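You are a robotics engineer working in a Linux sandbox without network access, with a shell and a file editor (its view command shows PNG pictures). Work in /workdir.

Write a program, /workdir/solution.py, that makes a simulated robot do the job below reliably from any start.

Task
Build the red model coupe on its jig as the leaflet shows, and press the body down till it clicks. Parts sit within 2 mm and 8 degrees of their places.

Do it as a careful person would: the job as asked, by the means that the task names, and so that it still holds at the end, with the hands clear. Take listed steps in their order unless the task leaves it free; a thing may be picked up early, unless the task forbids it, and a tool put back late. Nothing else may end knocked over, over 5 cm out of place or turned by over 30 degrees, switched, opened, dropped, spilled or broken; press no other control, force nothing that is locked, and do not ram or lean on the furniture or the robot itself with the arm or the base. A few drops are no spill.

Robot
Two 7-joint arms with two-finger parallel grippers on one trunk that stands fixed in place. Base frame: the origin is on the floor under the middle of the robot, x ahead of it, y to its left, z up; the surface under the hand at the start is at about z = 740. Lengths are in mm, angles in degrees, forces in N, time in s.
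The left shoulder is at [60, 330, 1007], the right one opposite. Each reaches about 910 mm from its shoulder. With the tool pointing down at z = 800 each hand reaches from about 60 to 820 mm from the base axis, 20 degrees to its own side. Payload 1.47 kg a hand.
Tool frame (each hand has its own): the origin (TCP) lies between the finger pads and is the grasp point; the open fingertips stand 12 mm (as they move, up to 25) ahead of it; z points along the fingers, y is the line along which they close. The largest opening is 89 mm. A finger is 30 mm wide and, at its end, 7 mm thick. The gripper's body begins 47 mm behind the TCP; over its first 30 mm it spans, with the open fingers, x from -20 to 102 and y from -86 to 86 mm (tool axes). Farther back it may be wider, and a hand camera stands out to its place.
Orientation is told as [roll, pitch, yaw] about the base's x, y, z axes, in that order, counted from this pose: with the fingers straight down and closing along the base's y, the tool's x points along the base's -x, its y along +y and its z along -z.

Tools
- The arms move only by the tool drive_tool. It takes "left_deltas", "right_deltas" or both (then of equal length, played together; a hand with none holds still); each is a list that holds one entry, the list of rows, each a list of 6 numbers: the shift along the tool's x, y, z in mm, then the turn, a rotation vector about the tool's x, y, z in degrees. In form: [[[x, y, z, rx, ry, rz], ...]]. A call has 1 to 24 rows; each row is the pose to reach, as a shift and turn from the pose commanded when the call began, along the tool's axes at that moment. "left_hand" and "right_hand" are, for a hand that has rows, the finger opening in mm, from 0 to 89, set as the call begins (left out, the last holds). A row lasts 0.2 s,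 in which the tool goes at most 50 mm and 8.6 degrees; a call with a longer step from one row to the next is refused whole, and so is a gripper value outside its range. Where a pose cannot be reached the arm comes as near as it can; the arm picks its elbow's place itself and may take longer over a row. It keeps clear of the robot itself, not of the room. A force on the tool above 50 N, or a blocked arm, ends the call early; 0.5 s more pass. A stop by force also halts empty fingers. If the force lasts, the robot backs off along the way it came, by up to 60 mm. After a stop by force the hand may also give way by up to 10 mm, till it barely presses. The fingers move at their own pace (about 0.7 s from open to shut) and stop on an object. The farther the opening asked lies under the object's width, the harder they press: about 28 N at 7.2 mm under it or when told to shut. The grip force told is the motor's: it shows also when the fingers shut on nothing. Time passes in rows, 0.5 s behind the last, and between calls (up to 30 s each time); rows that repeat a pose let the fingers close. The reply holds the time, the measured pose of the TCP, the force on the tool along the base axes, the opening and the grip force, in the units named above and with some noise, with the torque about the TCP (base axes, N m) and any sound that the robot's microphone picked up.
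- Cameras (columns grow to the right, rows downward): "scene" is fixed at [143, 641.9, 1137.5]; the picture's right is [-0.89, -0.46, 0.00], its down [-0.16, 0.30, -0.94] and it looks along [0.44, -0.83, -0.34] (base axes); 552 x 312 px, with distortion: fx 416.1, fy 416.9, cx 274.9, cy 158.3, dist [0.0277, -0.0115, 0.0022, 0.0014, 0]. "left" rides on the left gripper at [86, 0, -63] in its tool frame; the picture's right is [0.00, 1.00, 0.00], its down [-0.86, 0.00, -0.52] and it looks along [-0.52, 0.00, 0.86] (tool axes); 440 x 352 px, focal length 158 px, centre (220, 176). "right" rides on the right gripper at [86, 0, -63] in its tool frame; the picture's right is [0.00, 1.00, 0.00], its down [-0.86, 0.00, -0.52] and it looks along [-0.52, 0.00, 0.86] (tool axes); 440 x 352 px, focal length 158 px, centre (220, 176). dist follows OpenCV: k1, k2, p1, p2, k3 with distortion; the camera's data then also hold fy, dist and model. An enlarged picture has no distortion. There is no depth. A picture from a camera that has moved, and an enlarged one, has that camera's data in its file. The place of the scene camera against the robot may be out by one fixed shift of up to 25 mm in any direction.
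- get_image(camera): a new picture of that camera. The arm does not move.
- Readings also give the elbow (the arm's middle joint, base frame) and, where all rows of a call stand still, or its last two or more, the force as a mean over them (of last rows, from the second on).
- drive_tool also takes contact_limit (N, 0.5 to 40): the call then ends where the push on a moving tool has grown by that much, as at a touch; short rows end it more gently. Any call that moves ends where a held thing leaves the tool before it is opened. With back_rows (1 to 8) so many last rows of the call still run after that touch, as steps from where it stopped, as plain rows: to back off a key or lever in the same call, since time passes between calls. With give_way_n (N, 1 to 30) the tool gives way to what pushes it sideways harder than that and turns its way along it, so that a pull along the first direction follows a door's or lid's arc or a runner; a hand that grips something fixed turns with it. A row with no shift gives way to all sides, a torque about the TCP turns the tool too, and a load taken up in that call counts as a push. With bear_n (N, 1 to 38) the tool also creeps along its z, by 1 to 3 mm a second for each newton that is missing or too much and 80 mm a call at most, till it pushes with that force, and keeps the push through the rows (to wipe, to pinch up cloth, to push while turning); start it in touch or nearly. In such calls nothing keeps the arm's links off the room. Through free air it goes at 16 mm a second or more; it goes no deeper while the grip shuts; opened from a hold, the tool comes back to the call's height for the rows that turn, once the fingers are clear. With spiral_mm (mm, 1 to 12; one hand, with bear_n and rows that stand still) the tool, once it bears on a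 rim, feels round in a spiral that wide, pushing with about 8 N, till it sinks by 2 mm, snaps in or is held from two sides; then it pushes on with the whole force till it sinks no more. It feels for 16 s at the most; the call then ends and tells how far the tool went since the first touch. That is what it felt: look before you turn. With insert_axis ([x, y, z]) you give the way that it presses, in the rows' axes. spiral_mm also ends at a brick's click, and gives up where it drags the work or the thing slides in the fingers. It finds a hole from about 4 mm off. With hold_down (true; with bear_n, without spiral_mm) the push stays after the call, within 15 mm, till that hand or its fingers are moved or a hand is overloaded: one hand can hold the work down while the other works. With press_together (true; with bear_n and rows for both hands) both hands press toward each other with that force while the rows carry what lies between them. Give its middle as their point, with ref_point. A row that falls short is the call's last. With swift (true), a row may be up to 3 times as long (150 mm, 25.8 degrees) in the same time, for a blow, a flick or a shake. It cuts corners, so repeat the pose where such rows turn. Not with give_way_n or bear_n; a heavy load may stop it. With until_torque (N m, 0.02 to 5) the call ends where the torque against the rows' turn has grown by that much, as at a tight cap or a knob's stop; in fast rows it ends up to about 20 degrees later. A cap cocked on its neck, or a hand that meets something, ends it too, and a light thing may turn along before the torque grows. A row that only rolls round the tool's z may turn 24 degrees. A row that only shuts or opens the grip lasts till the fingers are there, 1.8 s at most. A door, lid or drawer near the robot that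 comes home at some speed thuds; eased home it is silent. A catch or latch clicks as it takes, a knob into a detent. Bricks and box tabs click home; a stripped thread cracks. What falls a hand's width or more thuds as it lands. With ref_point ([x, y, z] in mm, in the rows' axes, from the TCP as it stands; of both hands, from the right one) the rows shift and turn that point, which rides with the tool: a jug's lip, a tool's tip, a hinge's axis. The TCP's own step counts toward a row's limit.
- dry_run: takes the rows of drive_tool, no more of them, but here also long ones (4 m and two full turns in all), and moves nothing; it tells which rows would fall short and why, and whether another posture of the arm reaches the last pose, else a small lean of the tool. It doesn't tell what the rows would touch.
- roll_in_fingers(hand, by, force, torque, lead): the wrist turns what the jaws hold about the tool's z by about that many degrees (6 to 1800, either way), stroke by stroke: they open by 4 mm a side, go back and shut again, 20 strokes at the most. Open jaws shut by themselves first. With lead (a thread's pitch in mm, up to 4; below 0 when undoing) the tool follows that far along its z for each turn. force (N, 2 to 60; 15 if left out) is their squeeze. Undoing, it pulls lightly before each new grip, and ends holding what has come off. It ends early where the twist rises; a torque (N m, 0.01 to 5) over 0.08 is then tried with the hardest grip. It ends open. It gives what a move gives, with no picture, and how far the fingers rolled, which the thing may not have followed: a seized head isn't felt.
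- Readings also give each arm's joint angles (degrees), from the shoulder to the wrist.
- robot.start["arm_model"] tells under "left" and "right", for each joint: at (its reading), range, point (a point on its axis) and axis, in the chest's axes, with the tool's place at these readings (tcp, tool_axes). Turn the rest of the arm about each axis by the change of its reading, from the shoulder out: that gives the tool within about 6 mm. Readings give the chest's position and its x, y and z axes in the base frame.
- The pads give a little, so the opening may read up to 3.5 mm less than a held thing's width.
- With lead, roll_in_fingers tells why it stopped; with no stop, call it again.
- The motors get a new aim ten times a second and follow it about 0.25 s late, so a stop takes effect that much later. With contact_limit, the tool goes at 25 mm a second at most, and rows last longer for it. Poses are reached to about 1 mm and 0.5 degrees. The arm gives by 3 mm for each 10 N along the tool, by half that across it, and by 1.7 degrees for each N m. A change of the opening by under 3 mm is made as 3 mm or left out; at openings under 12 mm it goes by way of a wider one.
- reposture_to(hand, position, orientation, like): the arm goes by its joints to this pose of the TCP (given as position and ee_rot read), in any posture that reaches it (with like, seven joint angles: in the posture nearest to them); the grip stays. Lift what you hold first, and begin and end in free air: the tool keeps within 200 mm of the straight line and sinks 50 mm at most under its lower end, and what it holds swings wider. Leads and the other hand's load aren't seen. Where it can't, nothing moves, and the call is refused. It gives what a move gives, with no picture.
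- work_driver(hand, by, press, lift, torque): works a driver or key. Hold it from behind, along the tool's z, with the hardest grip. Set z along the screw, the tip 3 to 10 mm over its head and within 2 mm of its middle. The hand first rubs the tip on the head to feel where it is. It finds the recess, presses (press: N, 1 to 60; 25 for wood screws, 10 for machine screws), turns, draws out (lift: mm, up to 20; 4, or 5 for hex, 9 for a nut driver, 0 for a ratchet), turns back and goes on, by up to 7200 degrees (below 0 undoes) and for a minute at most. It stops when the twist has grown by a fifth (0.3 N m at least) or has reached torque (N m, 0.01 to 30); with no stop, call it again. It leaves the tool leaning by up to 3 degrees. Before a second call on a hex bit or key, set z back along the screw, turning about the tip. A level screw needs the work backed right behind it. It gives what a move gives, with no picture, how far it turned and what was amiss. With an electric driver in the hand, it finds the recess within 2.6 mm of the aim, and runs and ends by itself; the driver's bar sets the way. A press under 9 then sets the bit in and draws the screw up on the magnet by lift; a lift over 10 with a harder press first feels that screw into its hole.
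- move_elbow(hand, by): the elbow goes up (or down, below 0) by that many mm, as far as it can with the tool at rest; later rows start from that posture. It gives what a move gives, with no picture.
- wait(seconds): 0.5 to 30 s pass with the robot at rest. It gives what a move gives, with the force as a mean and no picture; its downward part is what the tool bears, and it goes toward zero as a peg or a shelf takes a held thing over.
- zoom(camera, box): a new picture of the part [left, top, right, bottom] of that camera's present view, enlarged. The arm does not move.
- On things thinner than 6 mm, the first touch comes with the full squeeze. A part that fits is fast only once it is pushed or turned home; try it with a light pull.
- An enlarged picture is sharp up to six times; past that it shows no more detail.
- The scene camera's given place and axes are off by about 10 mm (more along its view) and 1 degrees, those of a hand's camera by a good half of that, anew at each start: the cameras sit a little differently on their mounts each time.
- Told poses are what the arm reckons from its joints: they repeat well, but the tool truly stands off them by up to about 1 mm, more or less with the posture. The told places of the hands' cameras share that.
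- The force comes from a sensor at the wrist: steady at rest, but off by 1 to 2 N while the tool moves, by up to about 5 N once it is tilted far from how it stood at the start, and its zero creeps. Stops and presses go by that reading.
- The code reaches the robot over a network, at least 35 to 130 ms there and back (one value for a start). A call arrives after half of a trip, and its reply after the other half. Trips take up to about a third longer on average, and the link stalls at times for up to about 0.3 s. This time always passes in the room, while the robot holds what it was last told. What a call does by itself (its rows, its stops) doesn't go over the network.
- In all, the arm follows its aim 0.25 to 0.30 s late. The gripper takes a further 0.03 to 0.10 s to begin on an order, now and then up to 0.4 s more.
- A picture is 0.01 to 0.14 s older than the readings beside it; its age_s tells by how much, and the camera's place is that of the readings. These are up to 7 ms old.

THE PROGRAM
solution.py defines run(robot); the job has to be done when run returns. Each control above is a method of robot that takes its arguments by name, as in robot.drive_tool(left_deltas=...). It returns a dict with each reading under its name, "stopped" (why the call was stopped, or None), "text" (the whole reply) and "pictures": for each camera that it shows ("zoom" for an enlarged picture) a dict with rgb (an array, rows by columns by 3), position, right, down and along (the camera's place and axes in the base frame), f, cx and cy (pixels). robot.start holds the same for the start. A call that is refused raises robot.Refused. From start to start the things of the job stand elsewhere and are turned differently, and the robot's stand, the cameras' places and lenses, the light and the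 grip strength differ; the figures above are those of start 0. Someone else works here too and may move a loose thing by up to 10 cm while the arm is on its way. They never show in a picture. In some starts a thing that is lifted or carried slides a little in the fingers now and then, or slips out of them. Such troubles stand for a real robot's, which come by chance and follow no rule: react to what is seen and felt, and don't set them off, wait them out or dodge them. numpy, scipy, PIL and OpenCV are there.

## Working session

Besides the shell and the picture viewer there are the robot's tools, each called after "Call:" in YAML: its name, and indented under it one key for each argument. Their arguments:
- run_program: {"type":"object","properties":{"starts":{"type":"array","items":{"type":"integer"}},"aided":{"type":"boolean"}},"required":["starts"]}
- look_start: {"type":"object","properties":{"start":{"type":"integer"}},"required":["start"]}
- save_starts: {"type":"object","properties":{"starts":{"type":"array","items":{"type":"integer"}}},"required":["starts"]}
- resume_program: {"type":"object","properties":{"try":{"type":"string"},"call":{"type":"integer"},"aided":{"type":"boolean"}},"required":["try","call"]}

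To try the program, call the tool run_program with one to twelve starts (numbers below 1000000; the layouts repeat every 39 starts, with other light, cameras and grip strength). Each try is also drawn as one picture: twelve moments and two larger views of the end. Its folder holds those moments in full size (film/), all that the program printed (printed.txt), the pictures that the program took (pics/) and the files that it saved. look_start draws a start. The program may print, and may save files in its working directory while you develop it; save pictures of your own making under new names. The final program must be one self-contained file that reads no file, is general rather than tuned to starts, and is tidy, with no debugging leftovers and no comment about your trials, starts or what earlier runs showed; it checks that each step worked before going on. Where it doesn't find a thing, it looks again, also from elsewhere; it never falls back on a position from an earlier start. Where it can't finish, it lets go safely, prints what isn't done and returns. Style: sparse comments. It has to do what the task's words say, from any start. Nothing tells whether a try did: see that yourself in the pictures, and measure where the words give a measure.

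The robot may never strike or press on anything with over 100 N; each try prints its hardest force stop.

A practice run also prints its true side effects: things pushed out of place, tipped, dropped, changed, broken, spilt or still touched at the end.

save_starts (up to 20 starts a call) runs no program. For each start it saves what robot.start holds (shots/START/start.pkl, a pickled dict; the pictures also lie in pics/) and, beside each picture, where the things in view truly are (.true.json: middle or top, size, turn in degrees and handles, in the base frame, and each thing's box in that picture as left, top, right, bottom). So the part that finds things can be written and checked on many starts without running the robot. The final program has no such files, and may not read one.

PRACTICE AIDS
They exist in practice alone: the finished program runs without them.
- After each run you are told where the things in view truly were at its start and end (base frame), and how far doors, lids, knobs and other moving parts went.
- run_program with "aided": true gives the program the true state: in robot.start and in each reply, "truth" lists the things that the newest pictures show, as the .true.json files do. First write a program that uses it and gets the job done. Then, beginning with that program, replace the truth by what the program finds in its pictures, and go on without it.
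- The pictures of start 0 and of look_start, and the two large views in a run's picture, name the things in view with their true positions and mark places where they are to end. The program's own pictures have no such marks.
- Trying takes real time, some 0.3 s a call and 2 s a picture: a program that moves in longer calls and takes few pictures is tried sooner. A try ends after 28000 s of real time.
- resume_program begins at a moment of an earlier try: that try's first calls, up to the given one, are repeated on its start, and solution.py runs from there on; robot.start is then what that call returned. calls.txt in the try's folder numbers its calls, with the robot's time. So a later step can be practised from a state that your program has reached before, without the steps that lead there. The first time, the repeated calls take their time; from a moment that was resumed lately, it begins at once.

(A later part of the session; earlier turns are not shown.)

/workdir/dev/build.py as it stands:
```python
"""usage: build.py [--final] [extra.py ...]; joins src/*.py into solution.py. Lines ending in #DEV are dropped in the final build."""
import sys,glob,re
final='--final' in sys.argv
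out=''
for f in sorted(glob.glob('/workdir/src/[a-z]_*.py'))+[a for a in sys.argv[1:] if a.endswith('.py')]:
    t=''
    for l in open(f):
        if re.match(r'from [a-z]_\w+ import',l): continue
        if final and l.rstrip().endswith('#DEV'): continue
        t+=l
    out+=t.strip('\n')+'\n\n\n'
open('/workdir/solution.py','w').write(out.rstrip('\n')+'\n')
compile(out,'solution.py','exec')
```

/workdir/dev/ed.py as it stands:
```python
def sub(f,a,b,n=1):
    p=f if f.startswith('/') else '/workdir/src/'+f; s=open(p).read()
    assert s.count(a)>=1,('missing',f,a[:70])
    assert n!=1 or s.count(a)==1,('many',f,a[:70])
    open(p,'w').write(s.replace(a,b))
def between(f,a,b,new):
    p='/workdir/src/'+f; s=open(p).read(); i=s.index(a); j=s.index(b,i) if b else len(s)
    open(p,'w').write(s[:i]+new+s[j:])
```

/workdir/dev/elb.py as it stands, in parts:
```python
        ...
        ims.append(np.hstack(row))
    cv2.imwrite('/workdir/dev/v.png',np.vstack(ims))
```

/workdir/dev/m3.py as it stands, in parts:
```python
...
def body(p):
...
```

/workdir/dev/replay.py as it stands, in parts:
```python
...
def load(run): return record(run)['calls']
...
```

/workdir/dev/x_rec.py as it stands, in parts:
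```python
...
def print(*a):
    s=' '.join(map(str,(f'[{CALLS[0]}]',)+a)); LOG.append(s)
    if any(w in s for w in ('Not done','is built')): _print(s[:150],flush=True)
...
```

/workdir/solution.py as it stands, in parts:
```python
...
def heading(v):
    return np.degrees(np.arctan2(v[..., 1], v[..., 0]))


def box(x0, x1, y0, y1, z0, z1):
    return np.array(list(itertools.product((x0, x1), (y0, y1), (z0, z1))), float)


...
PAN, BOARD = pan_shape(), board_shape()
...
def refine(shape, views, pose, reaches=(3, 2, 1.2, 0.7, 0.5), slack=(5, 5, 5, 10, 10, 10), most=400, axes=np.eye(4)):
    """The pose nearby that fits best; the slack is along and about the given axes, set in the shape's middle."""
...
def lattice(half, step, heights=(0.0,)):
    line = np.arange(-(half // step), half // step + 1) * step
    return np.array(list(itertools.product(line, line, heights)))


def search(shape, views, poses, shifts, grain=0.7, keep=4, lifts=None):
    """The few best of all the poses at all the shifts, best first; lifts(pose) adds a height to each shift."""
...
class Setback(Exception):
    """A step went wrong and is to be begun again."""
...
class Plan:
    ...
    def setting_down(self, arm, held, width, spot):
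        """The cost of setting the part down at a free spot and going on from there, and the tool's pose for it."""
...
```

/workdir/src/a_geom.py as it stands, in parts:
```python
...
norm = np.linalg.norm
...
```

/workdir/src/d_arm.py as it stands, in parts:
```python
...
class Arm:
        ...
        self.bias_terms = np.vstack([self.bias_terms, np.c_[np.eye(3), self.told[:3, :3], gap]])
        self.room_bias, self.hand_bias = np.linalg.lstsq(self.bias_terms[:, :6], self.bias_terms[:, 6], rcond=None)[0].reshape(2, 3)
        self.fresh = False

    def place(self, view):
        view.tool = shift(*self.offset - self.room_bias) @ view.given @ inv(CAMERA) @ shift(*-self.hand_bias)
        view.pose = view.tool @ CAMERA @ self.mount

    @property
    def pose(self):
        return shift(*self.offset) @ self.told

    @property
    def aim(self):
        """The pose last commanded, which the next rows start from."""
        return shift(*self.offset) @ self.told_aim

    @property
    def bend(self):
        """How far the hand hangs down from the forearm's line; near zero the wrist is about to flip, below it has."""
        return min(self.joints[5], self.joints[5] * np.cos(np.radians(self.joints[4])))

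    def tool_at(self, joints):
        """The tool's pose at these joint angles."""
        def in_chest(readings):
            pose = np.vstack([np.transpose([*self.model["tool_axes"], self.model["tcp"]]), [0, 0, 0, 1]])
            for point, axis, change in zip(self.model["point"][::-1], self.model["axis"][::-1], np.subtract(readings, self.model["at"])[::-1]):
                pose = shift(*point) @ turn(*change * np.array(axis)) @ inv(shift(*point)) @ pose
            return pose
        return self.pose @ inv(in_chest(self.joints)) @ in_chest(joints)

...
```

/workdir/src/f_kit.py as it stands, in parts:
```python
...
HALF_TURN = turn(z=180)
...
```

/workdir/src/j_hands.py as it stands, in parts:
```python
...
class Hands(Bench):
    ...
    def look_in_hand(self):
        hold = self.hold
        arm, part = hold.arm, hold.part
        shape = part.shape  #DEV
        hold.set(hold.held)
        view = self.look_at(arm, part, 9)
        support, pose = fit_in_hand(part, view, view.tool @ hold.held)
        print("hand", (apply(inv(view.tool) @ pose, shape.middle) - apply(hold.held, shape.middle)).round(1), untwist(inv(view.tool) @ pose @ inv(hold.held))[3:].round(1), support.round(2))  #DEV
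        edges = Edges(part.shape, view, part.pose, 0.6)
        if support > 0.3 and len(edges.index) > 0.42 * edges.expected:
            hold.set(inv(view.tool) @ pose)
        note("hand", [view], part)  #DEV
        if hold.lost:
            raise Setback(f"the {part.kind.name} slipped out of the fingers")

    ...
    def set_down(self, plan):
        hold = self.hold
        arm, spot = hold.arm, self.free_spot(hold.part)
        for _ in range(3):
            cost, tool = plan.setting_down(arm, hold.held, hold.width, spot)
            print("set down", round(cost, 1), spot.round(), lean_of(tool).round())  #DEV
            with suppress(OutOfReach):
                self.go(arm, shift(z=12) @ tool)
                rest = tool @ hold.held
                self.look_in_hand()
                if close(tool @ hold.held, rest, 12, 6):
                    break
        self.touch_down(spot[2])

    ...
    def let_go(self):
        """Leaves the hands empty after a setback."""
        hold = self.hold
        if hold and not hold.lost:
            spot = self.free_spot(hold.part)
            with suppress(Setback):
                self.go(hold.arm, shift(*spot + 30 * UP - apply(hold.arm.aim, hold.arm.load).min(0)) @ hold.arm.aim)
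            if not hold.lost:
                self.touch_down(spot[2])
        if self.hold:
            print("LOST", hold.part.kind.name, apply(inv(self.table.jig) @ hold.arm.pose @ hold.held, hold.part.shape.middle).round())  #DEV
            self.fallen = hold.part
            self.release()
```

```bash
cd /workdir; grep -v "#DEV" src/e_cal.py; grep -v "#DEV" src/g_find.py
```

```text
# ---------------------------------------------------------------- finding the jig and truing the cameras


def find_jig(table, arm):
    """The floor pan's rough pose, from the green board that it stands on."""
    for x, y in np.array([(480, -60), (420, 120), (500, 280)]) * (1, arm.sign):
        table.travel(arm, tool_pose([x, y, 1100], arm.bearing(shift(x, y)) + 30 * arm.sign, -10), WIDEST)
        view = arm.look_wide()
        mask = cv2.morphologyEx(greenish(view.tone).astype(np.uint8), cv2.MORPH_CLOSE, np.ones((3, 3)))
        outlines, _ = cv2.findContours(mask, cv2.RETR_EXTERNAL, cv2.CHAIN_APPROX_NONE)
        if not outlines:
            continue
        rim = view.on_level(max(outlines, key=cv2.contourArea)[:, 0], TABLE_HEIGHT + MAT_Z - TABLE_Z)
        centre, size, yaw = cv2.minAreaRect(rim[:, :2].astype(np.float32))
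        if norm(sorted(size, reverse=True) - np.ptp(BOARD_BOUNDS, axis=0)) > 50:
            continue
        yaw += 90 * (size[0] < size[1])
        guesses = [shift(*centre, TABLE_HEIGHT - TABLE_Z) @ turn(z=yaw + way) @ shift(*-BOARD_BOUNDS.mean(0)) for way in (0, 180)]
        view = arm.look(np.vstack([apply(guess, PAN.corners) for guess in guesses]), 15)
        fits = [refine(PAN, [view], pose, (4, 3, 2, 1), (5, 5, 1, 0.01, 0.01, 2)) for pose in search(PAN, [view], guesses, lattice(24, 2), 1.2)]
        jig = max(fits, key=lambda pose: edge_support(PAN, [view], pose))
        if edge_support(PAN, [view], jig) > 0.25:
            return jig
    raise Setback(f"the {arm.side} camera does not find the jig")


def calibrate(table, arm, jig, veer):
    """Finds how the camera sits on the hand from views of the pan and the fingers; returns the pan's pose."""
    pans, fingers = [], []
    for yaw, slant, pitch, opening in ((20 + veer, 5, -10, 30 + veer / 2), (80 + veer, 40, 20, 60 + veer / 2), (180 - veer, 15, 0, WIDEST)):
        eye = jig[:3, 3] + apply(turn(z=yaw * arm.sign) @ turn(y=-slant), 190 * UP)
        table.travel(arm, arm.eased(arm.viewpoint(eye, yaw * arm.sign, pitch), jig[:3, 3]), opening)
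        pans += [arm.look(apply(jig, box(0, 92 * end, -38, 38, 0, 8)), 12) for end in SIDES]
        fingers.append(arm.look(np.vstack([apply(pose, FINGER.points) for pose in finger_poses(arm.pose, arm.opening)]), 8))
        fingers[-1].blockers = []
    for view in pans:
        arm.place(view)

    def seen_pans(numbers):
        return [inv(view.tool @ CAMERA @ twist(numbers[:6])) @ nudge(jig, np.r_[numbers[6:9] + numbers[10 + i // 2 * 3:][:3], 0, 0, numbers[9]])
                for i, view in enumerate(pans)]

    def layout(numbers):
        items = [(PAN, view, view.pose @ pose) for view, pose in zip(pans, seen_pans(numbers))]
        for view in fingers:
            tool = view.pose @ inv(CAMERA @ twist(numbers[:6]))
            items += [(FINGER, view, pose) for pose in finger_poses(tool, view.opening)]
        return items

    def supports(numbers, of):
        return [edge_support(shape, [view], pose) for shape, view, pose in layout(numbers) if shape is of]

    def misses(numbers):
        gaps = [untwist(inv(fit) @ pose) / [0.5, 0.5, 0.5, 0.3, 0.3, 0.2] for fit, pose in zip(fits, seen_pans(numbers)[::2])]
        return np.concatenate(gaps + [numbers / slack])

    fits = []
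    for pair in zip(pans[::2], pans[1::2]):
        guesses = [shift(*along * unit(pair[0].eye - jig[:3, 3])) @ jig @ turn(z=yaw) for along in range(-24, 25, 3) for yaw in (-3, -1.5, 0, 1.5, 3)]
        tries = [refine(PAN, pair, pose, (4, 3, 2.5, 2, 1, 0.6), (10, 10, 10, 2, 2, 2)) for pose in search(PAN, pair, guesses, lattice(36, 2), 1.2, 3)]
        fits.append(inv(pair[0].pose) @ max(tries, key=lambda pose: edge_support(PAN, pair, pose)))
    slack = np.array([5] * 3 + [1] * 3 + [15] * 3 + [3] + [0.2] * 9, float)
    numbers = least_squares(misses, np.zeros(len(slack)), loss="soft_l1").x
    slide = np.zeros(len(slack))  # the pan alone hardly tells the camera's place along the fingers
    slide[:3], slide[8] = CAMERA[2, :3], -1
    numbers = max((numbers + along * slide for along in np.arange(-10, 10, 0.5)), key=lambda n: sum(supports(n, FINGER)))
    numbers = adjust(layout, slack, (1.5, 1.5, 1.2, 0.8, 0.6, 0.4, 0.4), numbers)
    support = supports(numbers, PAN) + supports(numbers, FINGER)
    if min(support) < 0.25 or min(support[6:]) < 0.42:
        raise Setback(f"the {arm.side} camera does not make out the floor pan")
    arm.mount = twist(numbers[:6])
    return nudge(jig, np.r_[numbers[6:9], 0, 0, numbers[9]])


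def overview(arm, low, high, z, grain=0.6):
    """One picture of a patch of the table as if taken straight down, put together from enlarged ones."""
    eye = (arm.pose @ CAMERA @ arm.mount)[:3, 3]
    width, height = ((high - low)[::-1] / grain).astype(int)
    picture = dict(rgb=np.zeros((height, width, 3), np.uint8), position=eye, right=[0, 1, 0], down=[1, 0, 0], along=[0, 0, -1],
                   f=(eye[2] - z) / grain, cx=(eye[1] - low[1]) / grain, cy=(eye[0] - low[0]) / grain)
    marks = np.float32([(0.3, 0.3), (0.7, 0.3), (0.7, 0.7), (0.3, 0.7)] * np.array([width, height]))
    marked = View(picture).on_level(marks, z)

    def redrawn(view, image):
        mapping = cv2.getPerspectiveTransform(np.float32(view.project(marked)), marks)
        return cv2.warpPerspective(np.float32(image), mapping, (width, height), borderMode=cv2.BORDER_REPLICATE)

    wide = arm.look_wide()
    coarse = redrawn(wide, wide.rgb)
    feather = np.minimum.outer(*(np.minimum(np.arange(n), np.arange(n)[::-1]).clip(0, 12) for n in wide.size[::-1]))
    total, weight = 1e-3 * coarse, np.full((height, width, 1), 1e-3, np.float32)
    xs, ys = (np.linspace(a, b, int(np.ceil((b - a) / (300 * grain))) + 1) for a, b in zip(low, high))
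    for (x0, x1), (y0, y1) in itertools.product(zip(xs, xs[1:]), zip(ys, ys[1:])):
        tile = arm.look(box(x0, x1, y0, y1, z, z), 6)
        share = redrawn(tile, feather)
        inside = share > 0
        if inside.any():
            fine = redrawn(tile, tile.rgb)[inside]
            total[inside] += share[inside, None] * fine * np.median((coarse[inside][::7] + 1) / (fine[::7] + 1), axis=0)
            weight[inside] += share[inside, None]
    whole = View(dict(picture, rgb=np.uint8(np.minimum(total / weight, 255))))
    whole.source = wide
    return whole


def vantage(table, arm, eye, points):
    """A pose in reach, with the camera near the eye, that shows most of the points; and its cost."""
    options = []
    lens = arm.lens
    for pull, yaw, pitch in itertools.product((0, 0.08, 0.16, 0.3), range(0, 360, 30), (-15, -5, 5, 15)):
        tool = arm.viewpoint(eye + pull * (arm.shoulder - eye), yaw, pitch)
        if table.admits(arm, tool):
            lens.pose, lens.blockers = tool @ CAMERA, [(FINGER, pose) for pose in finger_poses(tool, WIDEST)]
            swing = abs(arm.wrist_turn(tool) - arm.wrist_turn(arm.pose))
            options.append((1 - lens.shows(points).mean() + pull / 2 + swing / 6000, tool))
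    return min(options, key=lambda option: option[0], default=(np.inf, None))

# ---------------------------------------------------------------- finding the parts in overviews


def ramp(value, zero, one):
    return np.clip((value - zero) / (one - zero), 0, 1).astype(np.float32)


def unlike(traits, usual, spreads):
    return np.sqrt(sum(((traits[..., i] - usual[..., i]) / spread) ** 2 for i, spread in enumerate(spreads)))


def true_up(view, jig):
    """Turns the camera a trifle, so that the mat and the pan show where they are."""
    def layout(step):
        return [(shape, view, view.pose @ inv(view.pose @ turn(*step)) @ jig) for shape in (MAT, PAN)]
    view.pose = view.pose @ turn(*adjust(layout, [0.1] * 3, (3.5, 2.5, 1.5, 1.1)))


def map_paints(view, jig):
    """Marks, paint by paint, what stands out from the mat and the table."""
    on_board = view.silhouette(BOARD.solids[:1], jig)
    inner = cv2.erode(view.silhouette(MAT.solids, jig).astype(np.uint8), disc(7)) > 0
    view.credit = np.where(view.silhouette(BOARD.solids[:1], jig, 3) & ~inner, 0.35, 1).astype(np.float32)
    mat = on_board & greenish(view.plain)
    traits = cv2.transform(view.plain, np.array([[1, -1, 0], [0, 1, -1], [1 / 3] * 3]))
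    bare, usual = (mat, MAT_TRAITS) if mat.mean() > 0.05 else (~on_board, WOOD_TRAITS)
    traits += np.float32(usual) - np.median(traits[bare][::11], axis=0)
    small, table = traits[::6, ::6], ~on_board[::6, ::6]
    wood = np.median(small[table], axis=0) if table.any() else np.zeros(3)
    for spread in ((0.05, 0.08, 0.4), (0.04, 0.07, 0.15)):
        weight = (table * np.exp(-unlike(small, wood, spread) ** 2) + 1e-5)[..., None] * np.ones(3)
        wood = cv2.GaussianBlur(small * weight, (0, 0), 6) / cv2.GaussianBlur(weight, (0, 0), 6)
    odd_wood = ramp(unlike(traits, cv2.resize(np.float32(wood), view.size), (0.1, 0.16, 0.25)), 0.6, 1.2)
    odd_mat = ramp(unlike(traits, np.float32(MAT_TRAITS), (0.2, 0.25, 0.8)), 0.7, 1.2)
    odd = np.where(inner, odd_mat, np.minimum(odd_mat, odd_wood))
    odd = cv2.morphologyEx(cv2.morphologyEx(odd, cv2.MORPH_CLOSE, disc(3)), cv2.MORPH_OPEN, disc(7))
    view.paints = np.array([to_bytes(odd * math.prod(ramp(np.minimum(traits[..., i] - low, high - traits[..., i]), -0.1, 0)
                                                     for i, (low, high) in enumerate(ranges))) for ranges in PAINTS.values()])
    view.paints[:, view.silhouette(BOARD.solids[1:], jig, 2)] = 0
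    for finger, pose in view.source.blockers:
        view.paints[:, view.silhouette(finger.solids[:5], pose, 12)] = 0


def account_for(views, shape, pose):
    """Keeps a known thing from being taken for another."""
    for view in views:
        view.paints[:, view.silhouette(shape.solids, pose, 3)] = 0
        view.blockers.append((shape, pose))


def discount(view, shape, pose, paint):
    """Lets a known thing's own edges and paint count for less, so that what lies on it stands out."""
    index = shape.edges_seen(apply(inv(pose), view.eye), len(shape.points))
    for pixel in view.project(apply(pose, shape.points[index])).round().astype(int).tolist():
        cv2.circle(view.credit, pixel, 1, 0.4, -1)
    own = view.silhouette(shape.solids, pose, 2)
    view.paints[paint, own] = view.paints[paint, own] * (1 - 0.7 * view.paints[paint, own].sum() / max(255 * own.sum(), 1))
    view.blockers.append((shape, shift(z=-1.0) @ pose))


def find_leaflet(views, jig):
    foot = jig @ shift(0, BOARD_BOUNDS[1, 1] + 40, TABLE_Z)
    guesses = [foot @ shift(x, y) @ turn(z=90 + yaw) for x in range(-120, 121, 40) for y in (-20, 20) for yaw in np.arange(-8, 8, 0.7)]
    fits = [refine(LEAFLET_FOOT, views, pose, (5, 3, 2), (10, 10, 0.01, 0.01, 0.01, 2))
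            for pose in search(LEAFLET_FOOT, views, guesses, lattice(20, 2), 1.6, 6)]
    return max(fits, key=lambda pose: edge_support(LEAFLET_FOOT, views, pose) * paint_support(LEAFLET_FOOT, views, pose))


def likely_spots(kind, views, jig, apart):
    """Where the overviews show most of the kind's paint and little else around it, best first and so many radii apart."""
    grid = apply(jig, np.dstack(np.meshgrid(np.arange(-620, 620, 2.0), np.arange(-420, 360, 2.0), MAT_Z + kind.shape.middle[2])))
    total = count = 0
    for view in views:
        pixels = view.project(grid)
        inside = ((pixels > 0) & (pixels < view.size - 1)).all(2)
        total, count = total + np.array([sample(view.paints[i], pixels) for i in (kind.paint, -1)]) / 255 * inside, count + inside
    painted, taken = total / np.maximum(count, 1)
    radius = kind.shape.radius
    area = cv2.GaussianBlur(cv2.filter2D(4 * painted, -1, disc(int(radius) + 1).astype(float)), (0, 0), radius / 8)
    area *= (area > 0.15 * radius ** 2) / (1 + (cv2.GaussianBlur(taken, (0, 0), radius * 0.7) / 0.25) ** 3)
    while area.any():
        spot = grid.reshape(-1, 3)[area.argmax()]
        area[norm(grid - spot, axis=2) < apart * radius] = 0
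        yield spot


def attitudes(kind, stances):
    """The stances at every yaw that makes a difference."""
    found = []
    for stance, yaw in itertools.product(stances, np.arange(0, 360, min(12, 260 / kind.shape.radius))):
        attitude = turn(z=yaw) @ stance
        if not found or np.einsum("sij,aij->sa", attitude @ kind.symmetries[1:], found).max(initial=0) < 3.982:
            found.append(attitude)
    return found


def ways_to_lie(kind, stances, spot, jig):
    """The poses that a part may have at a spot: on the mat, the table or the pan, or slanted over the board's edge."""
    local, radius = apply(inv(jig), spot), kind.shape.radius
    beyond = beyond_board(local)
    floors = ((MAT_Z, beyond.max() < 15), (TABLE_Z, beyond.max() > -10), (0, abs(local[0]) < 95 and abs(local[1]) < 38))
    rests = [(np.eye(4), z) for z, possible in floors if possible]
    for axis in np.flatnonzero((abs(beyond - 5) < radius) & (beyond.max() < radius + 5)):
        outward = np.eye(3)[axis] * np.sign(local[axis])
        rests += [(turn(*np.cross(UP, outward) * slant), TABLE_Z) for slant in (7, 15, 25, 37, 50) if slant < 900 / radius]
    return [jig @ kind.lying(slope @ attitude, np.r_[local[:2], z]) for attitude in attitudes(kind, stances) for slope, z in rests]


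def close_fits(kind, guesses, spot, views, jig):
    """The guesses, and the likeliest poses in each stance at the spot, refined on close views."""
    lying = [pose for stance in kind.stances for pose in search(kind.shape, views, ways_to_lie(kind, [stance], spot, jig), lattice(7, 0.7), 0.6, 2)]
    return [refine(kind.shape, views, pose, (2, 1.5, 1, 0.6, 0.4), most=250) for pose in guesses + lying]


def fits_on_heap(kind, spot, views, things, level):
    """Likely poses of a part that lies near the spot, at any slant, on whatever is there."""
    shape, corner, shifts = kind.shape, spot[:2] - 120, lattice(8, 1.3)
    cloud = np.vstack([apply(pose, other.cloud) for other, pose in things])
    relief = np.full((240, 240), level, np.float32)
    np.maximum.at(relief, tuple((cloud[:, :2] - corner).clip(0, 239).astype(int).T), cloud[:, 2])
    relief = cv2.morphologyEx(relief, cv2.MORPH_CLOSE, disc(7))

    def lifts(pose):
        points = apply(pose, shape.cloud[::len(shape.cloud) // 120])
        return (relief[tuple((points[:, None, :2] + shifts[:, :2] - corner).astype(int).T)] - points[:, 2]).max(1)

    slopes = [turn(*apply(turn(z=way), [slant, 0, 0])) for slant in range(0, 50, 14) for way in np.arange(0, 360, 840 / max(slant, 1))]
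    top = np.r_[spot[:2], relief[110:130, 110:130].max()]
    poses = [kind.lying(slope @ attitude, top) for attitude in attitudes(kind, kind.stances) for slope in slopes]
    steepest = copy.copy(max(views, key=lambda view: unit(view.eye - spot)[2]))
    steepest.blockers, steepest.source = [], None
    poses = search(shape, views, search(shape, [steepest], poses, shifts, 1.0, 250, lifts), lattice(2, 1, (-2, 0, 2, 4)), 0.8, 14)
    return [refine(shape, views, pose, (3, 2, 1.5, 1, 0.6), most=200) for pose in poses]


def paint_support(shape, views, pose):
    """The view that shows the paint best counts most, since a shiny part may mirror the table."""
    values = []
    for view in views:
        index = shape.skin_seen(apply(inv(pose), view.eye))
        index = index[view.shows(apply(pose, shape.skin[index]))]
        column, row = view.project(apply(pose, shape.skin[index])).round().astype(int).T
        values.append(view.paints[shape.paint[index], row, column] * 0.7 + view.paints[-1, row, column] * 0.3)
    shares = [some.sum() / 255 / (len(some) + 2) for some in [np.concatenate(values)] + values]
    return (shares[0] + max(shares)) / 2


def likeness(kind, views, pose):
    """From 0 to 1: edges where they are due, the right paints inside the outline, and none just outside it."""
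    shape = kind.shape
    rings = [view.silhouette(shape.solids, pose, 8) & ~view.silhouette(shape.solids, pose, 2) for view in views]
    spilt = np.mean([view.paints[kind.paint][ring].sum() / max(255 * ring.sum(), 1) for view, ring in zip(views, rings)])
    return edge_support(shape, views, pose) * paint_support(shape, views, pose) ** 1.5 * (1 - spilt)


def fit_at(kind, stances, spot, views, jig):
    shape = kind.shape
    views = sorted((view for view in views if view.shows(spot[None], 20)[0]), key=lambda view: norm(view.project(spot) - view.size / 2))[:2]
    if not views:
        return 0.0, shift(*spot)
    guesses = search(shape, views, ways_to_lie(kind, stances, spot, jig), lattice(7 + 0.3 * shape.radius, 1.3), 0.9, 6)
    fits = [refine(shape, views, pose, (2.5, 2, 1.5, 1), (3, 3, 2, 6, 6, 8), 200) for pose in guesses]
    return max(((likeness(kind, views, pose) * (1 if kind.upright(pose) else 0.75), pose) for pose in fits), key=lambda fit: fit[0])


def clash(shape, pose, other, other_pose):
    near = norm(apply(pose, shape.middle) - apply(other_pose, other.middle)) < shape.radius + other.radius
    return near and (other.distance(apply(inv(other_pose) @ pose, shape.skin[:300])) < 1).mean() > 0.15


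def find_parts(wanted, views, jig, ruled_out, last_seen=()):
    """(kind, pose) for as many of the wanted kinds as the views show: the plainest finds first, fallen parts last."""
    wanted, found = list(wanted), []

    def candidates(rivals, ways, apart, spare):
        """Each spot goes to the one of these kinds that fits it best."""
        fits = []
        for kind in rivals:
            spots = itertools.chain((place for other, place in last_seen if other is kind), likely_spots(kind, views, jig, apart))
            for spot in itertools.islice((spot for spot in spots if is_open(kind, spot)), wanted.count(kind) + spare):
                if sum(other is kind and score > 0.4 for other, score, _ in fits) >= wanted.count(kind):
                    break
                if not any(score > 0.4 and norm((apply(pose, other.shape.middle) - spot)[:2]) < 9 for other, score, pose in fits):
                    fits.append(max(((other, *fit_at(other, other.stances[:ways], spot, views, jig)) for other in rivals if is_open(other, spot)),
                                    key=lambda fit: fit[1]))
        return fits

    def is_open(kind, spot):
        return kind in wanted and not any(other is kind and norm((spot - place)[:2]) < kind.shape.radius for other, place in ruled_out)

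    def accept(fits, least):
        for kind, score, pose in sorted(fits, key=lambda fit: -fit[1] * fit[0].shape.radius ** 0.5):
            if score > least and kind in wanted and not any(clash(kind.shape, pose, other.shape, at) for other, at in found):
                wanted.remove(kind)
                found.append((kind, pose))
                account_for(views, kind.shape, pose)

    for apart, spare, least in ((1.1, 4, 0.27), (0.6, 9, 0.2), (1.1, 18, 0.2)):
        for rivals in PLAINEST_FIRST:
            accept(candidates([kind for kind in rivals if kind in wanted], 1, apart, spare), least)
    accept([fit for kind in dict.fromkeys(wanted) for fit in candidates([kind], None, 1.1, 5)], 0.06)
    return found
```

```bash
cd /workdir/dev; cat > e.py <<'EOF'
from ed import *
sub('j_hands.py','''            cost, tool = plan.setting_down(arm, hold.held, hold.width, spot)
            print("set down", round(cost, 1), spot''','''            _, tool = plan.setting_down(arm, hold.held, hold.width, spot)
            print("set down", round(_, 1), spot''')
sub('j_hands.py','''raise Setback(f"the {part.kind.name} slipped out of the fingers")''','''raise Setback(f"the {part.kind.name} is no longer held")''')
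sub('j_hands.py','''            self.fallen = hold.part
''','''            print(f"The {hold.part.kind.name} has slipped out of the fingers.")
            self.fallen = hold.part
''')
EOF
python3 e.py; cd ..; python3 dev/build.py --final; awk 'length($0) > 150 {print FNR": "$0}' solution.py
```

```text
1041:         tries = [refine(PAN, pair, pose, (4, 3, 2.5, 2, 1, 0.6), (10, 10, 10, 2, 2, 2)) for pose in search(PAN, pair, guesses, lattice(36, 2), 1.2, 3)]
1187:                 [("y", box(-5.5, 5.5, -21.05, 21.05, 0, 12), 0), ("x", box(-7.4, 5.55, -21, 21, 0, 12), 1.5), ("z", box(-5.5, 5.5, -21, 21, 0, 12), 1)],
1193:             [("y", box(-16.5, -13.5, -6.8, 6.8, 22.5, 30), 0), ("y", box(-12, -8, -9.05, 9.05, 5, 20), 0), ("y", box(-11, 11, -9.65, 9.65, 0, 4), 0.3),
2071:             options = [(arm, arm.eased(tool_pose(roof + UP * tip_reach(0), heading(body.pose[:3, 1]) + way), roof)) for arm in self.arms for way in (0, 180)]
2078:                 if "snap" in arm.heard or "click" in arm.heard or push[2] > HARDEST_PRESS or not arm.drive([shift(*0.3 * push[:2], -1.5) @ arm.aim] * 2):
```

```bash
cd /workdir/dev; cat > e.py <<'EOF'
from ed import *
sub('e_cal.py','''        tries = [refine(PAN, pair, pose, (4, 3, 2.5, 2, 1, 0.6), (10, 10, 10, 2, 2, 2)) for pose in search(PAN, pair, guesses, lattice(36, 2), 1.2, 3)]
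''','''        tries = [refine(PAN, pair, pose, (4, 3, 2.5, 2, 1, 0.6), (10, 10, 10, 2, 2, 2))
                 for pose in search(PAN, pair, guesses, lattice(36, 2), 1.2, 3)]
''')
sub('f_kit.py','''("x", box(-7.4, 5.55, -21, 21, 0, 12), 1.5), ("z", box(-5.5, 5.5, -21, 21, 0, 12), 1)],
                twins=[HALF_TURN])''','''("x", box(-7.4, 5.55, -21, 21, 0, 12), 1.5),
                 ("z", box(-5.5, 5.5, -21, 21, 0, 12), 1)], twins=[HALF_TURN])''')
sub('f_kit.py','''("y", box(-12, -8, -9.05, 9.05, 5, 20), 0), ("y", box(-11, 11, -9.65, 9.65, 0, 4), 0.3),
             ("z", box''','''("y", box(-12, -8, -9.05, 9.05, 5, 20), 0),
             ("y", box(-11, 11, -9.65, 9.65, 0, 4), 0.3), ("z", box''')
sub('k_build.py','''heading(body.pose[:3, 1]) + way), roof)) for arm in self.arms for way in (0, 180)]''','''heading(body.pose[:3, 1]) + way), roof))
                       for arm in self.arms for way in (0, 180)]''')
sub('k_build.py','''"snap" in arm.heard or "click" in arm.heard''','arm.heard_click',3)
sub('d_arm.py','''    def tool_at(self, joints):''','''    @property
    def heard_click(self):
        return "snap" in self.heard or "click" in self.heard

    def tool_at(self, joints):''')
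EOF
python3 e.py; cd ..; python3 dev/build.py --final; python3 dev/lint.py; awk 'length($0) > 150 {print FNR": "$0}' solution.py; grep -n heard solution.py; python3 -c "
import time,importlib.util
t=time.time(); s=importlib.util.spec_from_file_location('s','solution.py'); m=importlib.util.module_from_spec(s); s.loader.exec_module(m); print('import ok',round(time.time()-t,1))"; cp solution.py dev/final_a.py.txt; md5sum solution.py; df -h /workdir | tail -1
```

```text
691:        self.heard = ""
700:        self.heard += str(reply.get("heard", ""))
733:    def heard_click(self):
734:        return "snap" in self.heard or "click" in self.heard
2073:            if any(arm.heard_click for arm in self.arms):
2084:                if arm.heard_click or push[2] > HARDEST_PRESS or not arm.drive([shift(*0.3 * push[:2], -1.5) @ arm.aim] * 2):
2087:        self.clicked = any(arm.heard_click for arm in self.arms)
2120:                other.heard = ""
import ok 0.7
d53fceeb5c3881a5664f353f8f979f7c  solution.py
/dev/vda        252G  9.3G   72G  12% /
```

Call:
run_program:
  starts: [200,203,206,209,212,215]

```text
start 200: the program ran to its end; ended at 1389 s after 727 calls; force stops 0; side effects: none; picture: runs/042_start200/film.png
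truly, at the start (base frame, mm): wheel set middle [437.0, 143.0, 753.0], turned 166.0 degrees; wheel set middle [688.0, 17.0, 763.0], turned 122.0 degrees; engine block middle [690.0, 115.0, 760.0], turned 14.0 degrees; intake plenum middle [756.0, 112.0, 754.0], turned -166.0 degrees; intake plenum middle [782.0, 29.0, 754.0], turned 73.0 degrees; rear silencer middle [512.0, -107.0, 751.0], turned 110.0 degrees; spare wheel middle [590.0, -218.0, 754.0], turned -96.0 degrees; cockpit tub middle [701.0, -369.0, 760.0], turned -144.0 degrees; tan bucket seat middle [663.0, -475.0, 756.0], turned 3.0 degrees; tan bucket seat middle [560.0, -171.0, 766.0], turned 170.0 degrees; cockpit dashboard middle [597.0, -410.0, 757.0], turned 144.0 degrees; rear wing middle [506.0, -261.0, 749.0], turned -114.0 degrees; coupe body middle [742.0, -145.0, 770.0], turned -90.0 degrees; black floor pan middle [630.0, -145.0, 769.0], turned -90.0 degrees; coupe project board middle [670.0, -145.0, 753.0], turned -90.0 degrees
truly, at the end (base frame, mm): wheel set middle [630.0, -200.0, 772.0], turned 90.0 degrees; wheel set middle [630.0, -93.0, 772.0], turned -90.0 degrees; engine block middle [630.0, -91.0, 778.0], turned -90.0 degrees; intake plenum middle [619.0, -91.0, 787.0], turned -90.0 degrees; intake plenum middle [639.0, -92.0, 787.0], turned 90.0 degrees; rear silencer middle [630.0, -63.0, 774.0], turned -90.0 degrees; spare wheel middle [630.0, -219.0, 772.0], turned -126.0 degrees; cockpit tub middle [630.0, -147.0, 778.0], turned -90.0 degrees; tan bucket seat middle [614.0, -136.0, 786.0], turned -90.0 degrees; tan bucket seat middle [645.0, -136.0, 786.0], turned -90.0 degrees; cockpit dashboard middle [630.0, -170.0, 785.0], turned -90.0 degrees; rear wing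 middle [630.0, -64.0, 804.0], turned -90.0 degrees; coupe body middle [630.0, -146.0, 786.0], turned -90.0 degrees
The coupe is built and its body has clicked home.

start 203: the program ran to its end; ended at 1679 s after 790 calls; force stops 0; side effects: none; picture: runs/042_start203/film.png
truly, at the start (base frame, mm): wheel set middle [490.0, 205.0, 759.0], turned -122.0 degrees; wheel set middle [725.0, 332.0, 753.0], turned -80.0 degrees; engine block middle [663.0, 260.0, 760.0], turned -99.0 degrees; intake plenum middle [590.0, 197.0, 754.0], turned -89.0 degrees; intake plenum middle [752.0, 163.0, 754.0], turned 146.0 degrees; rear silencer middle [482.0, 55.0, 756.0], turned 71.0 degrees; spare wheel middle [482.0, -151.0, 754.0], turned -124.0 degrees; cockpit tub middle [756.0, -274.0, 760.0], turned -145.0 degrees; tan bucket seat middle [464.0, -254.0, 756.0], turned 112.0 degrees; tan bucket seat middle [655.0, -246.0, 766.0], turned -124.0 degrees; cockpit dashboard middle [568.0, -244.0, 757.0], turned -69.0 degrees; rear wing middle [475.0, -11.0, 753.0], turned 74.0 degrees; coupe body middle [692.0, 5.0, 770.0], turned -90.0 degrees; black floor pan middle [580.0, 5.0, 769.0], turned -90.0 degrees; coupe project board middle [620.0, 5.0, 753.0], turned -90.0 degrees
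truly, at the end (base frame, mm): wheel set middle [578.0, 57.0, 772.0], turned -90.0 degrees; wheel set middle [579.0, -50.0, 772.0], turned 90.0 degrees; engine block middle [579.0, 60.0, 778.0], turned -89.0 degrees; intake plenum middle [569.0, 59.0, 787.0], turned -89.0 degrees; intake plenum middle [589.0, 59.0, 787.0], turned 91.0 degrees; rear silencer middle [579.0, 88.0, 774.0], turned -89.0 degrees; spare wheel middle [580.0, -69.0, 772.0], turned -117.0 degrees; cockpit tub middle [579.0, 3.0, 778.0], turned -90.0 degrees; tan bucket seat middle [595.0, 15.0, 786.0], turned -90.0 degrees; tan bucket seat middle [563.0, 15.0, 786.0], turned -90.0 degrees; cockpit dashboard middle [580.0, -19.0, 785.0], turned -90.0 degrees; rear wing middle [578.0, 87.0, 804.0], turned -89.0 degrees; coupe body middle [580.0, 5.0, 786.0], turned -89.0 degrees
Trying again: the body does not sit in its place.
The coupe is built and its body has clicked home.

start 206: the program ran to its end; ended at 1360 s after 690 calls; force stops 0; side effects: none; picture: runs/042_start206/film.png
truly, at the start (base frame, mm): wheel set middle [606.0, 144.0, 763.0], turned 91.0 degrees; wheel set middle [641.0, 18.0, 763.0], turned 167.0 degrees; engine block middle [508.0, -88.0, 754.0], turned -55.0 degrees; intake plenum middle [733.0, 120.0, 754.0], turned 30.0 degrees; intake plenum middle [736.0, 5.0, 754.0], turned 107.0 degrees; rear silencer middle [681.0, 189.0, 746.0], turned -140.0 degrees; spare wheel middle [531.0, -323.0, 754.0], turned 126.0 degrees; cockpit tub middle [773.0, -382.0, 760.0], turned 150.0 degrees; tan bucket seat middle [767.0, -476.0, 756.0], turned -57.0 degrees; tan bucket seat middle [553.0, -140.0, 766.0], turned -153.0 degrees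; cockpit dashboard middle [543.0, -464.0, 747.0], turned 95.0 degrees; rear wing middle [662.0, -383.0, 756.0], turned 0.0 degrees; coupe body middle [773.0, -170.0, 770.0], turned 86.0 degrees; black floor pan middle [630.0, -145.0, 769.0], turned -90.0 degrees; coupe project board middle [670.0, -145.0, 753.0], turned -90.0 degrees
truly, at the end (base frame, mm): wheel set middle [629.0, -199.0, 772.0], turned 90.0 degrees; wheel set middle [629.0, -92.0, 772.0], turned 90.0 degrees; engine block middle [630.0, -90.0, 778.0], turned -90.0 degrees; intake plenum middle [639.0, -90.0, 787.0], turned 90.0 degrees; intake plenum middle [620.0, -90.0, 787.0], turned -90.0 degrees; rear silencer middle [630.0, -61.0, 774.0], turned -90.0 degrees; spare wheel middle [629.0, -218.0, 772.0], turned 128.0 degrees; cockpit tub middle [629.0, -146.0, 778.0], turned -90.0 degrees; tan bucket seat middle [613.0, -135.0, 786.0], turned -90.0 degrees; tan bucket seat middle [645.0, -135.0, 786.0], turned -90.0 degrees; cockpit dashboard middle [629.0, -168.0, 785.0], turned -90.0 degrees; rear wing middle [630.0, -63.0, 804.0], turned -90.0 degrees; coupe body middle [630.0, -145.0, 786.0], turned -90.0 degrees
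The coupe is built and its body has clicked home.

start 209: the program ran to its end; ended at 1530 s after 759 calls; force stops 0; side effects: none; picture: runs/042_start209/film.png
truly, at the start (base frame, mm): wheel set middle [486.0, 289.0, 753.0], turned -63.0 degrees; wheel set middle [651.0, 286.0, 753.0], turned -89.0 degrees; engine block middle [630.0, 154.0, 760.0], turned 31.0 degrees; intake plenum middle [596.0, 75.0, 754.0], turned 148.0 degrees; intake plenum middle [744.0, 77.0, 754.0], turned -72.0 degrees; rear silencer middle [783.0, 212.0, 746.0], turned 135.0 degrees; spare wheel middle [481.0, -63.0, 754.0], turned 124.0 degrees; cockpit tub middle [631.0, -268.0, 760.0], turned 47.0 degrees; tan bucket seat middle [777.0, -307.0, 756.0], turned 127.0 degrees; tan bucket seat middle [619.0, -352.0, 756.0], turned -84.0 degrees; cockpit dashboard middle [520.0, -292.0, 757.0], turned -155.0 degrees; rear wing middle [475.0, -221.0, 753.0], turned 62.0 degrees; coupe body middle [692.0, -45.0, 770.0], turned -90.0 degrees; black floor pan middle [580.0, -45.0, 769.0], turned -90.0 degrees; coupe project board middle [620.0, -45.0, 753.0], turned -90.0 degrees
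truly, at the end (base frame, mm): wheel set middle [579.0, -100.0, 772.0], turned -72.0 degrees; wheel set middle [580.0, 7.0, 772.0], turned -90.0 degrees; engine block middle [580.0, 9.0, 778.0], turned -90.0 degrees; intake plenum middle [570.0, 8.0, 787.0], turned -90.0 degrees; intake plenum middle [590.0, 8.0, 787.0], turned -90.0 degrees; rear silencer middle [579.0, 38.0, 774.0], turned -90.0 degrees; spare wheel middle [580.0, -119.0, 772.0], turned 139.0 degrees; cockpit tub middle [580.0, -47.0, 778.0], turned -90.0 degrees; tan bucket seat middle [595.0, -36.0, 786.0], turned -90.0 degrees; tan bucket seat middle [563.0, -36.0, 786.0], turned -90.0 degrees; cockpit dashboard middle [580.0, -70.0, 785.0], turned -90.0 degrees; rear wing middle [580.0, 37.0, 804.0], turned -90.0 degrees; coupe body middle [580.0, -46.0, 786.0], turned -90.0 degrees
The coupe is built and its body has clicked home.

start 212: the program ran to its end; ended at 1608 s after 763 calls; force stops 0; side effects: none; picture: runs/042_start212/film.png
truly, at the start (base frame, mm): wheel set middle [626.0, 205.0, 759.0], turned 172.0 degrees; wheel set middle [537.0, -68.0, 758.0], turned -40.0 degrees; engine block middle [687.0, 42.0, 760.0], turned -56.0 degrees; intake plenum middle [589.0, 24.0, 754.0], turned -85.0 degrees; intake plenum middle [824.0, 51.0, 745.0], turned 80.0 degrees; rear silencer middle [517.0, -209.0, 746.0], turned 173.0 degrees; spare wheel middle [570.0, -214.0, 754.0], turned 12.0 degrees; cockpit tub middle [775.0, -385.0, 760.0], turned 121.0 degrees; tan bucket seat middle [708.0, -238.0, 766.0], turned -127.0 degrees; tan bucket seat middle [510.0, 9.0, 756.0], turned 157.0 degrees; cockpit dashboard middle [610.0, -376.0, 757.0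], turned 43.0 degrees; rear wing middle [681.0, -404.0, 752.0], turned -141.0 degrees; coupe body middle [742.0, -95.0, 770.0], turned -90.0 degrees; black floor pan middle [630.0, -95.0, 769.0], turned -90.0 degrees
truly, at the end (base frame, mm): wheel set middle [630.0, -150.0, 772.0], turned 90.0 degrees; wheel set middle [628.0, -43.0, 772.0], turned -90.0 degrees; engine block middle [630.0, -41.0, 778.0], turned -91.0 degrees; intake plenum middle [620.0, -41.0, 787.0], turned -90.0 degrees; intake plenum middle [640.0, -42.0, 787.0], turned 90.0 degrees; rear silencer middle [630.0, -12.0, 774.0], turned -90.0 degrees; spare wheel middle [630.0, -170.0, 772.0], turned -77.0 degrees; cockpit tub middle [630.0, -97.0, 778.0], turned -90.0 degrees; tan bucket seat middle [614.0, -86.0, 786.0], turned -91.0 degrees; tan bucket seat middle [645.0, -86.0, 786.0], turned -90.0 degrees; cockpit dashboard middle [630.0, -119.0, 785.0], turned -90.0 degrees; rear wing middle [629.0, -14.0, 804.0], turned -90.0 degrees; coupe body middle [630.0, -96.0, 786.0], turned -90.0 degrees
The coupe is built and its body has clicked home.

start 215: the program ran to its end; ended at 1587 s after 840 calls; force stops 0; side effects: none; picture: runs/042_start215/film.png
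truly, at the start (base frame, mm): wheel set middle [541.0, 154.0, 763.0], turned -87.0 degrees; wheel set middle [771.0, 257.0, 759.0], turned 156.0 degrees; engine block middle [643.0, 136.0, 760.0], turned -113.0 degrees; intake plenum middle [713.0, 283.0, 744.0], turned -56.0 degrees; intake plenum middle [723.0, 91.0, 754.0], turned -54.0 degrees; rear silencer middle [600.0, 259.0, 752.0], turned 119.0 degrees; spare wheel middle [709.0, -366.0, 744.0], turned -140.0 degrees; cockpit tub middle [488.0, -101.0, 760.0], turned -104.0 degrees; tan bucket seat middle [789.0, -319.0, 749.0], turned 25.0 degrees; tan bucket seat middle [512.0, 55.0, 766.0], turned 87.0 degrees; cockpit dashboard middle [551.0, -264.0, 757.0], turned 8.0 degrees; rear wing middle [531.0, -377.0, 746.0], turned -100.0 degrees; coupe body middle [692.0, -45.0, 770.0], turned -90.0 degrees; black floor pan middle [580.0, -45.0, 769.0], turned -90.0 degrees; coupe project board middle [620.0, -45.0, 753.0], turned -90.0 degrees
truly, at the end (base frame, mm): wheel set middle [579.0, 7.0, 772.0], turned -90.0 degrees; wheel set middle [580.0, -100.0, 772.0], turned 90.0 degrees; engine block middle [579.0, 9.0, 778.0], turned -90.0 degrees; intake plenum middle [589.0, 8.0, 787.0], turned -90.0 degrees; intake plenum middle [570.0, 9.0, 787.0], turned -90.0 degrees; rear silencer middle [580.0, 38.0, 774.0], turned -90.0 degrees; spare wheel middle [580.0, -119.0, 772.0], turned -154.0 degrees; cockpit tub middle [580.0, -47.0, 778.0], turned -90.0 degrees; tan bucket seat middle [595.0, -35.0, 786.0], turned -90.0 degrees; tan bucket seat middle [564.0, -35.0, 786.0], turned -91.0 degrees; cockpit dashboard middle [580.0, -69.0, 785.0], turned -91.0 degrees; rear wing middle [579.0,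 36.0, 804.0], turned -90.0 degrees; coupe body middle [580.0, -46.0, 786.0], turned -90.0 degrees
Trying again: the plenum has moved.
The coupe is built and its body has clicked home.
```

```bash
cd /workdir/runs/042_start209; ls; ls pics | wc -l; ls pics | tail -4; cat pics/$(ls pics | grep json | tail -1); echo; ls film; cd /workdir; ls shots | head -3; python3 - <<'EOF'
import json,glob
f=sorted(glob.glob('/workdir/shots/14/pics/*.true.json'))
print(f)
if f:
    d=json.load(open(f[0])); d=d if isinstance(d,list) else d.get('things',d)
    print([x for x in d if 'wheel set' in str(x)][:1])
EOF
```

```text
calls.txt
film
film.png
pics
printed.txt
solution.py
572
813_zoom.json
813_zoom.png
814_zoom.json
814_zoom.png
{"position": [632.5, -51.8, 925.0], "right": [-0.8637, -0.5039, 0.0023], "down": [-0.4298, 0.7391, 0.5188], "along": [-0.2631, 0.447, -0.8549], "f": 644.4, "cx": 232.2, "cy": 53.8, "age_s": 0.114}
00_0s.png
01_40s.png
02_86s.png
03_160s.png
04_239s.png
05_344s.png
06_541s.png
07_753s.png
08_982s.png
09_1150s.png
10_1353s.png
11_1530s.png
0
1
10
['/workdir/shots/14/pics/000_left.true.json', '/workdir/shots/14/pics/000_right.true.json', '/workdir/shots/14/pics/000_scene.true.json']
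[{'name': 'wheel set', 'centre': [486.0, 289.0, 753.0], 'size': [26.0, 77.0, 26.0], 'yaw': -63.0, 'tilt': 88, 'foot_top_z': [740.0, 766.0], 'box': [262, 133, 283, 165]}]
```

```bash
cd /workdir; cat > dev/pick_views.py <<'EOF'
"""pick_views.py RUN x y z [from_index]: sheet of the last pictures centred near a point"""
import sys,json,glob,numpy as np,cv2
run=sys.argv[1]; p=np.array(sys.argv[2:5],float); out=[]; last=None
for f in sorted(glob.glob(f'/workdir/runs/{run}/pics/*_zoom.json'),key=lambda f:int(f.split('/')[-1].split('_')[0])):
    c=json.load(open(f)); d=p-c['position']; z=d@c['along']
    u=c['cx']+c['f']*(d@c['right'])/z; v=c['cy']+c['f']*(d@c['down'])/z
    im=cv2.imread(f[:-4]+'png'); h,w=im.shape[:2]
    if 0<z<260 and abs(u/w-.5)<.3 and abs(v/h-.5)<.3 and (last is None or np.linalg.norm(np.subtract(c['position'],last))>3):
        last=c['position']; im=cv2.resize(im,(440,352)); cv2.putText(im,f.split('/')[-1][:4],(5,20),0,.7,(0,255,255),2); out.append(im)
n=int(sys.argv[5]) if len(sys.argv)>5 else 9
out=out[-n:]; out+=[out[0]*0]*(-len(out)%3)
cv2.imwrite('/workdir/dev/v.png',np.vstack([np.hstack(out[i:i+3]) for i in range(0,len(out),3)]))
EOF
python3 dev/pick_views.py 042_start209 580 -100 772
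```

```text
(no output)
```

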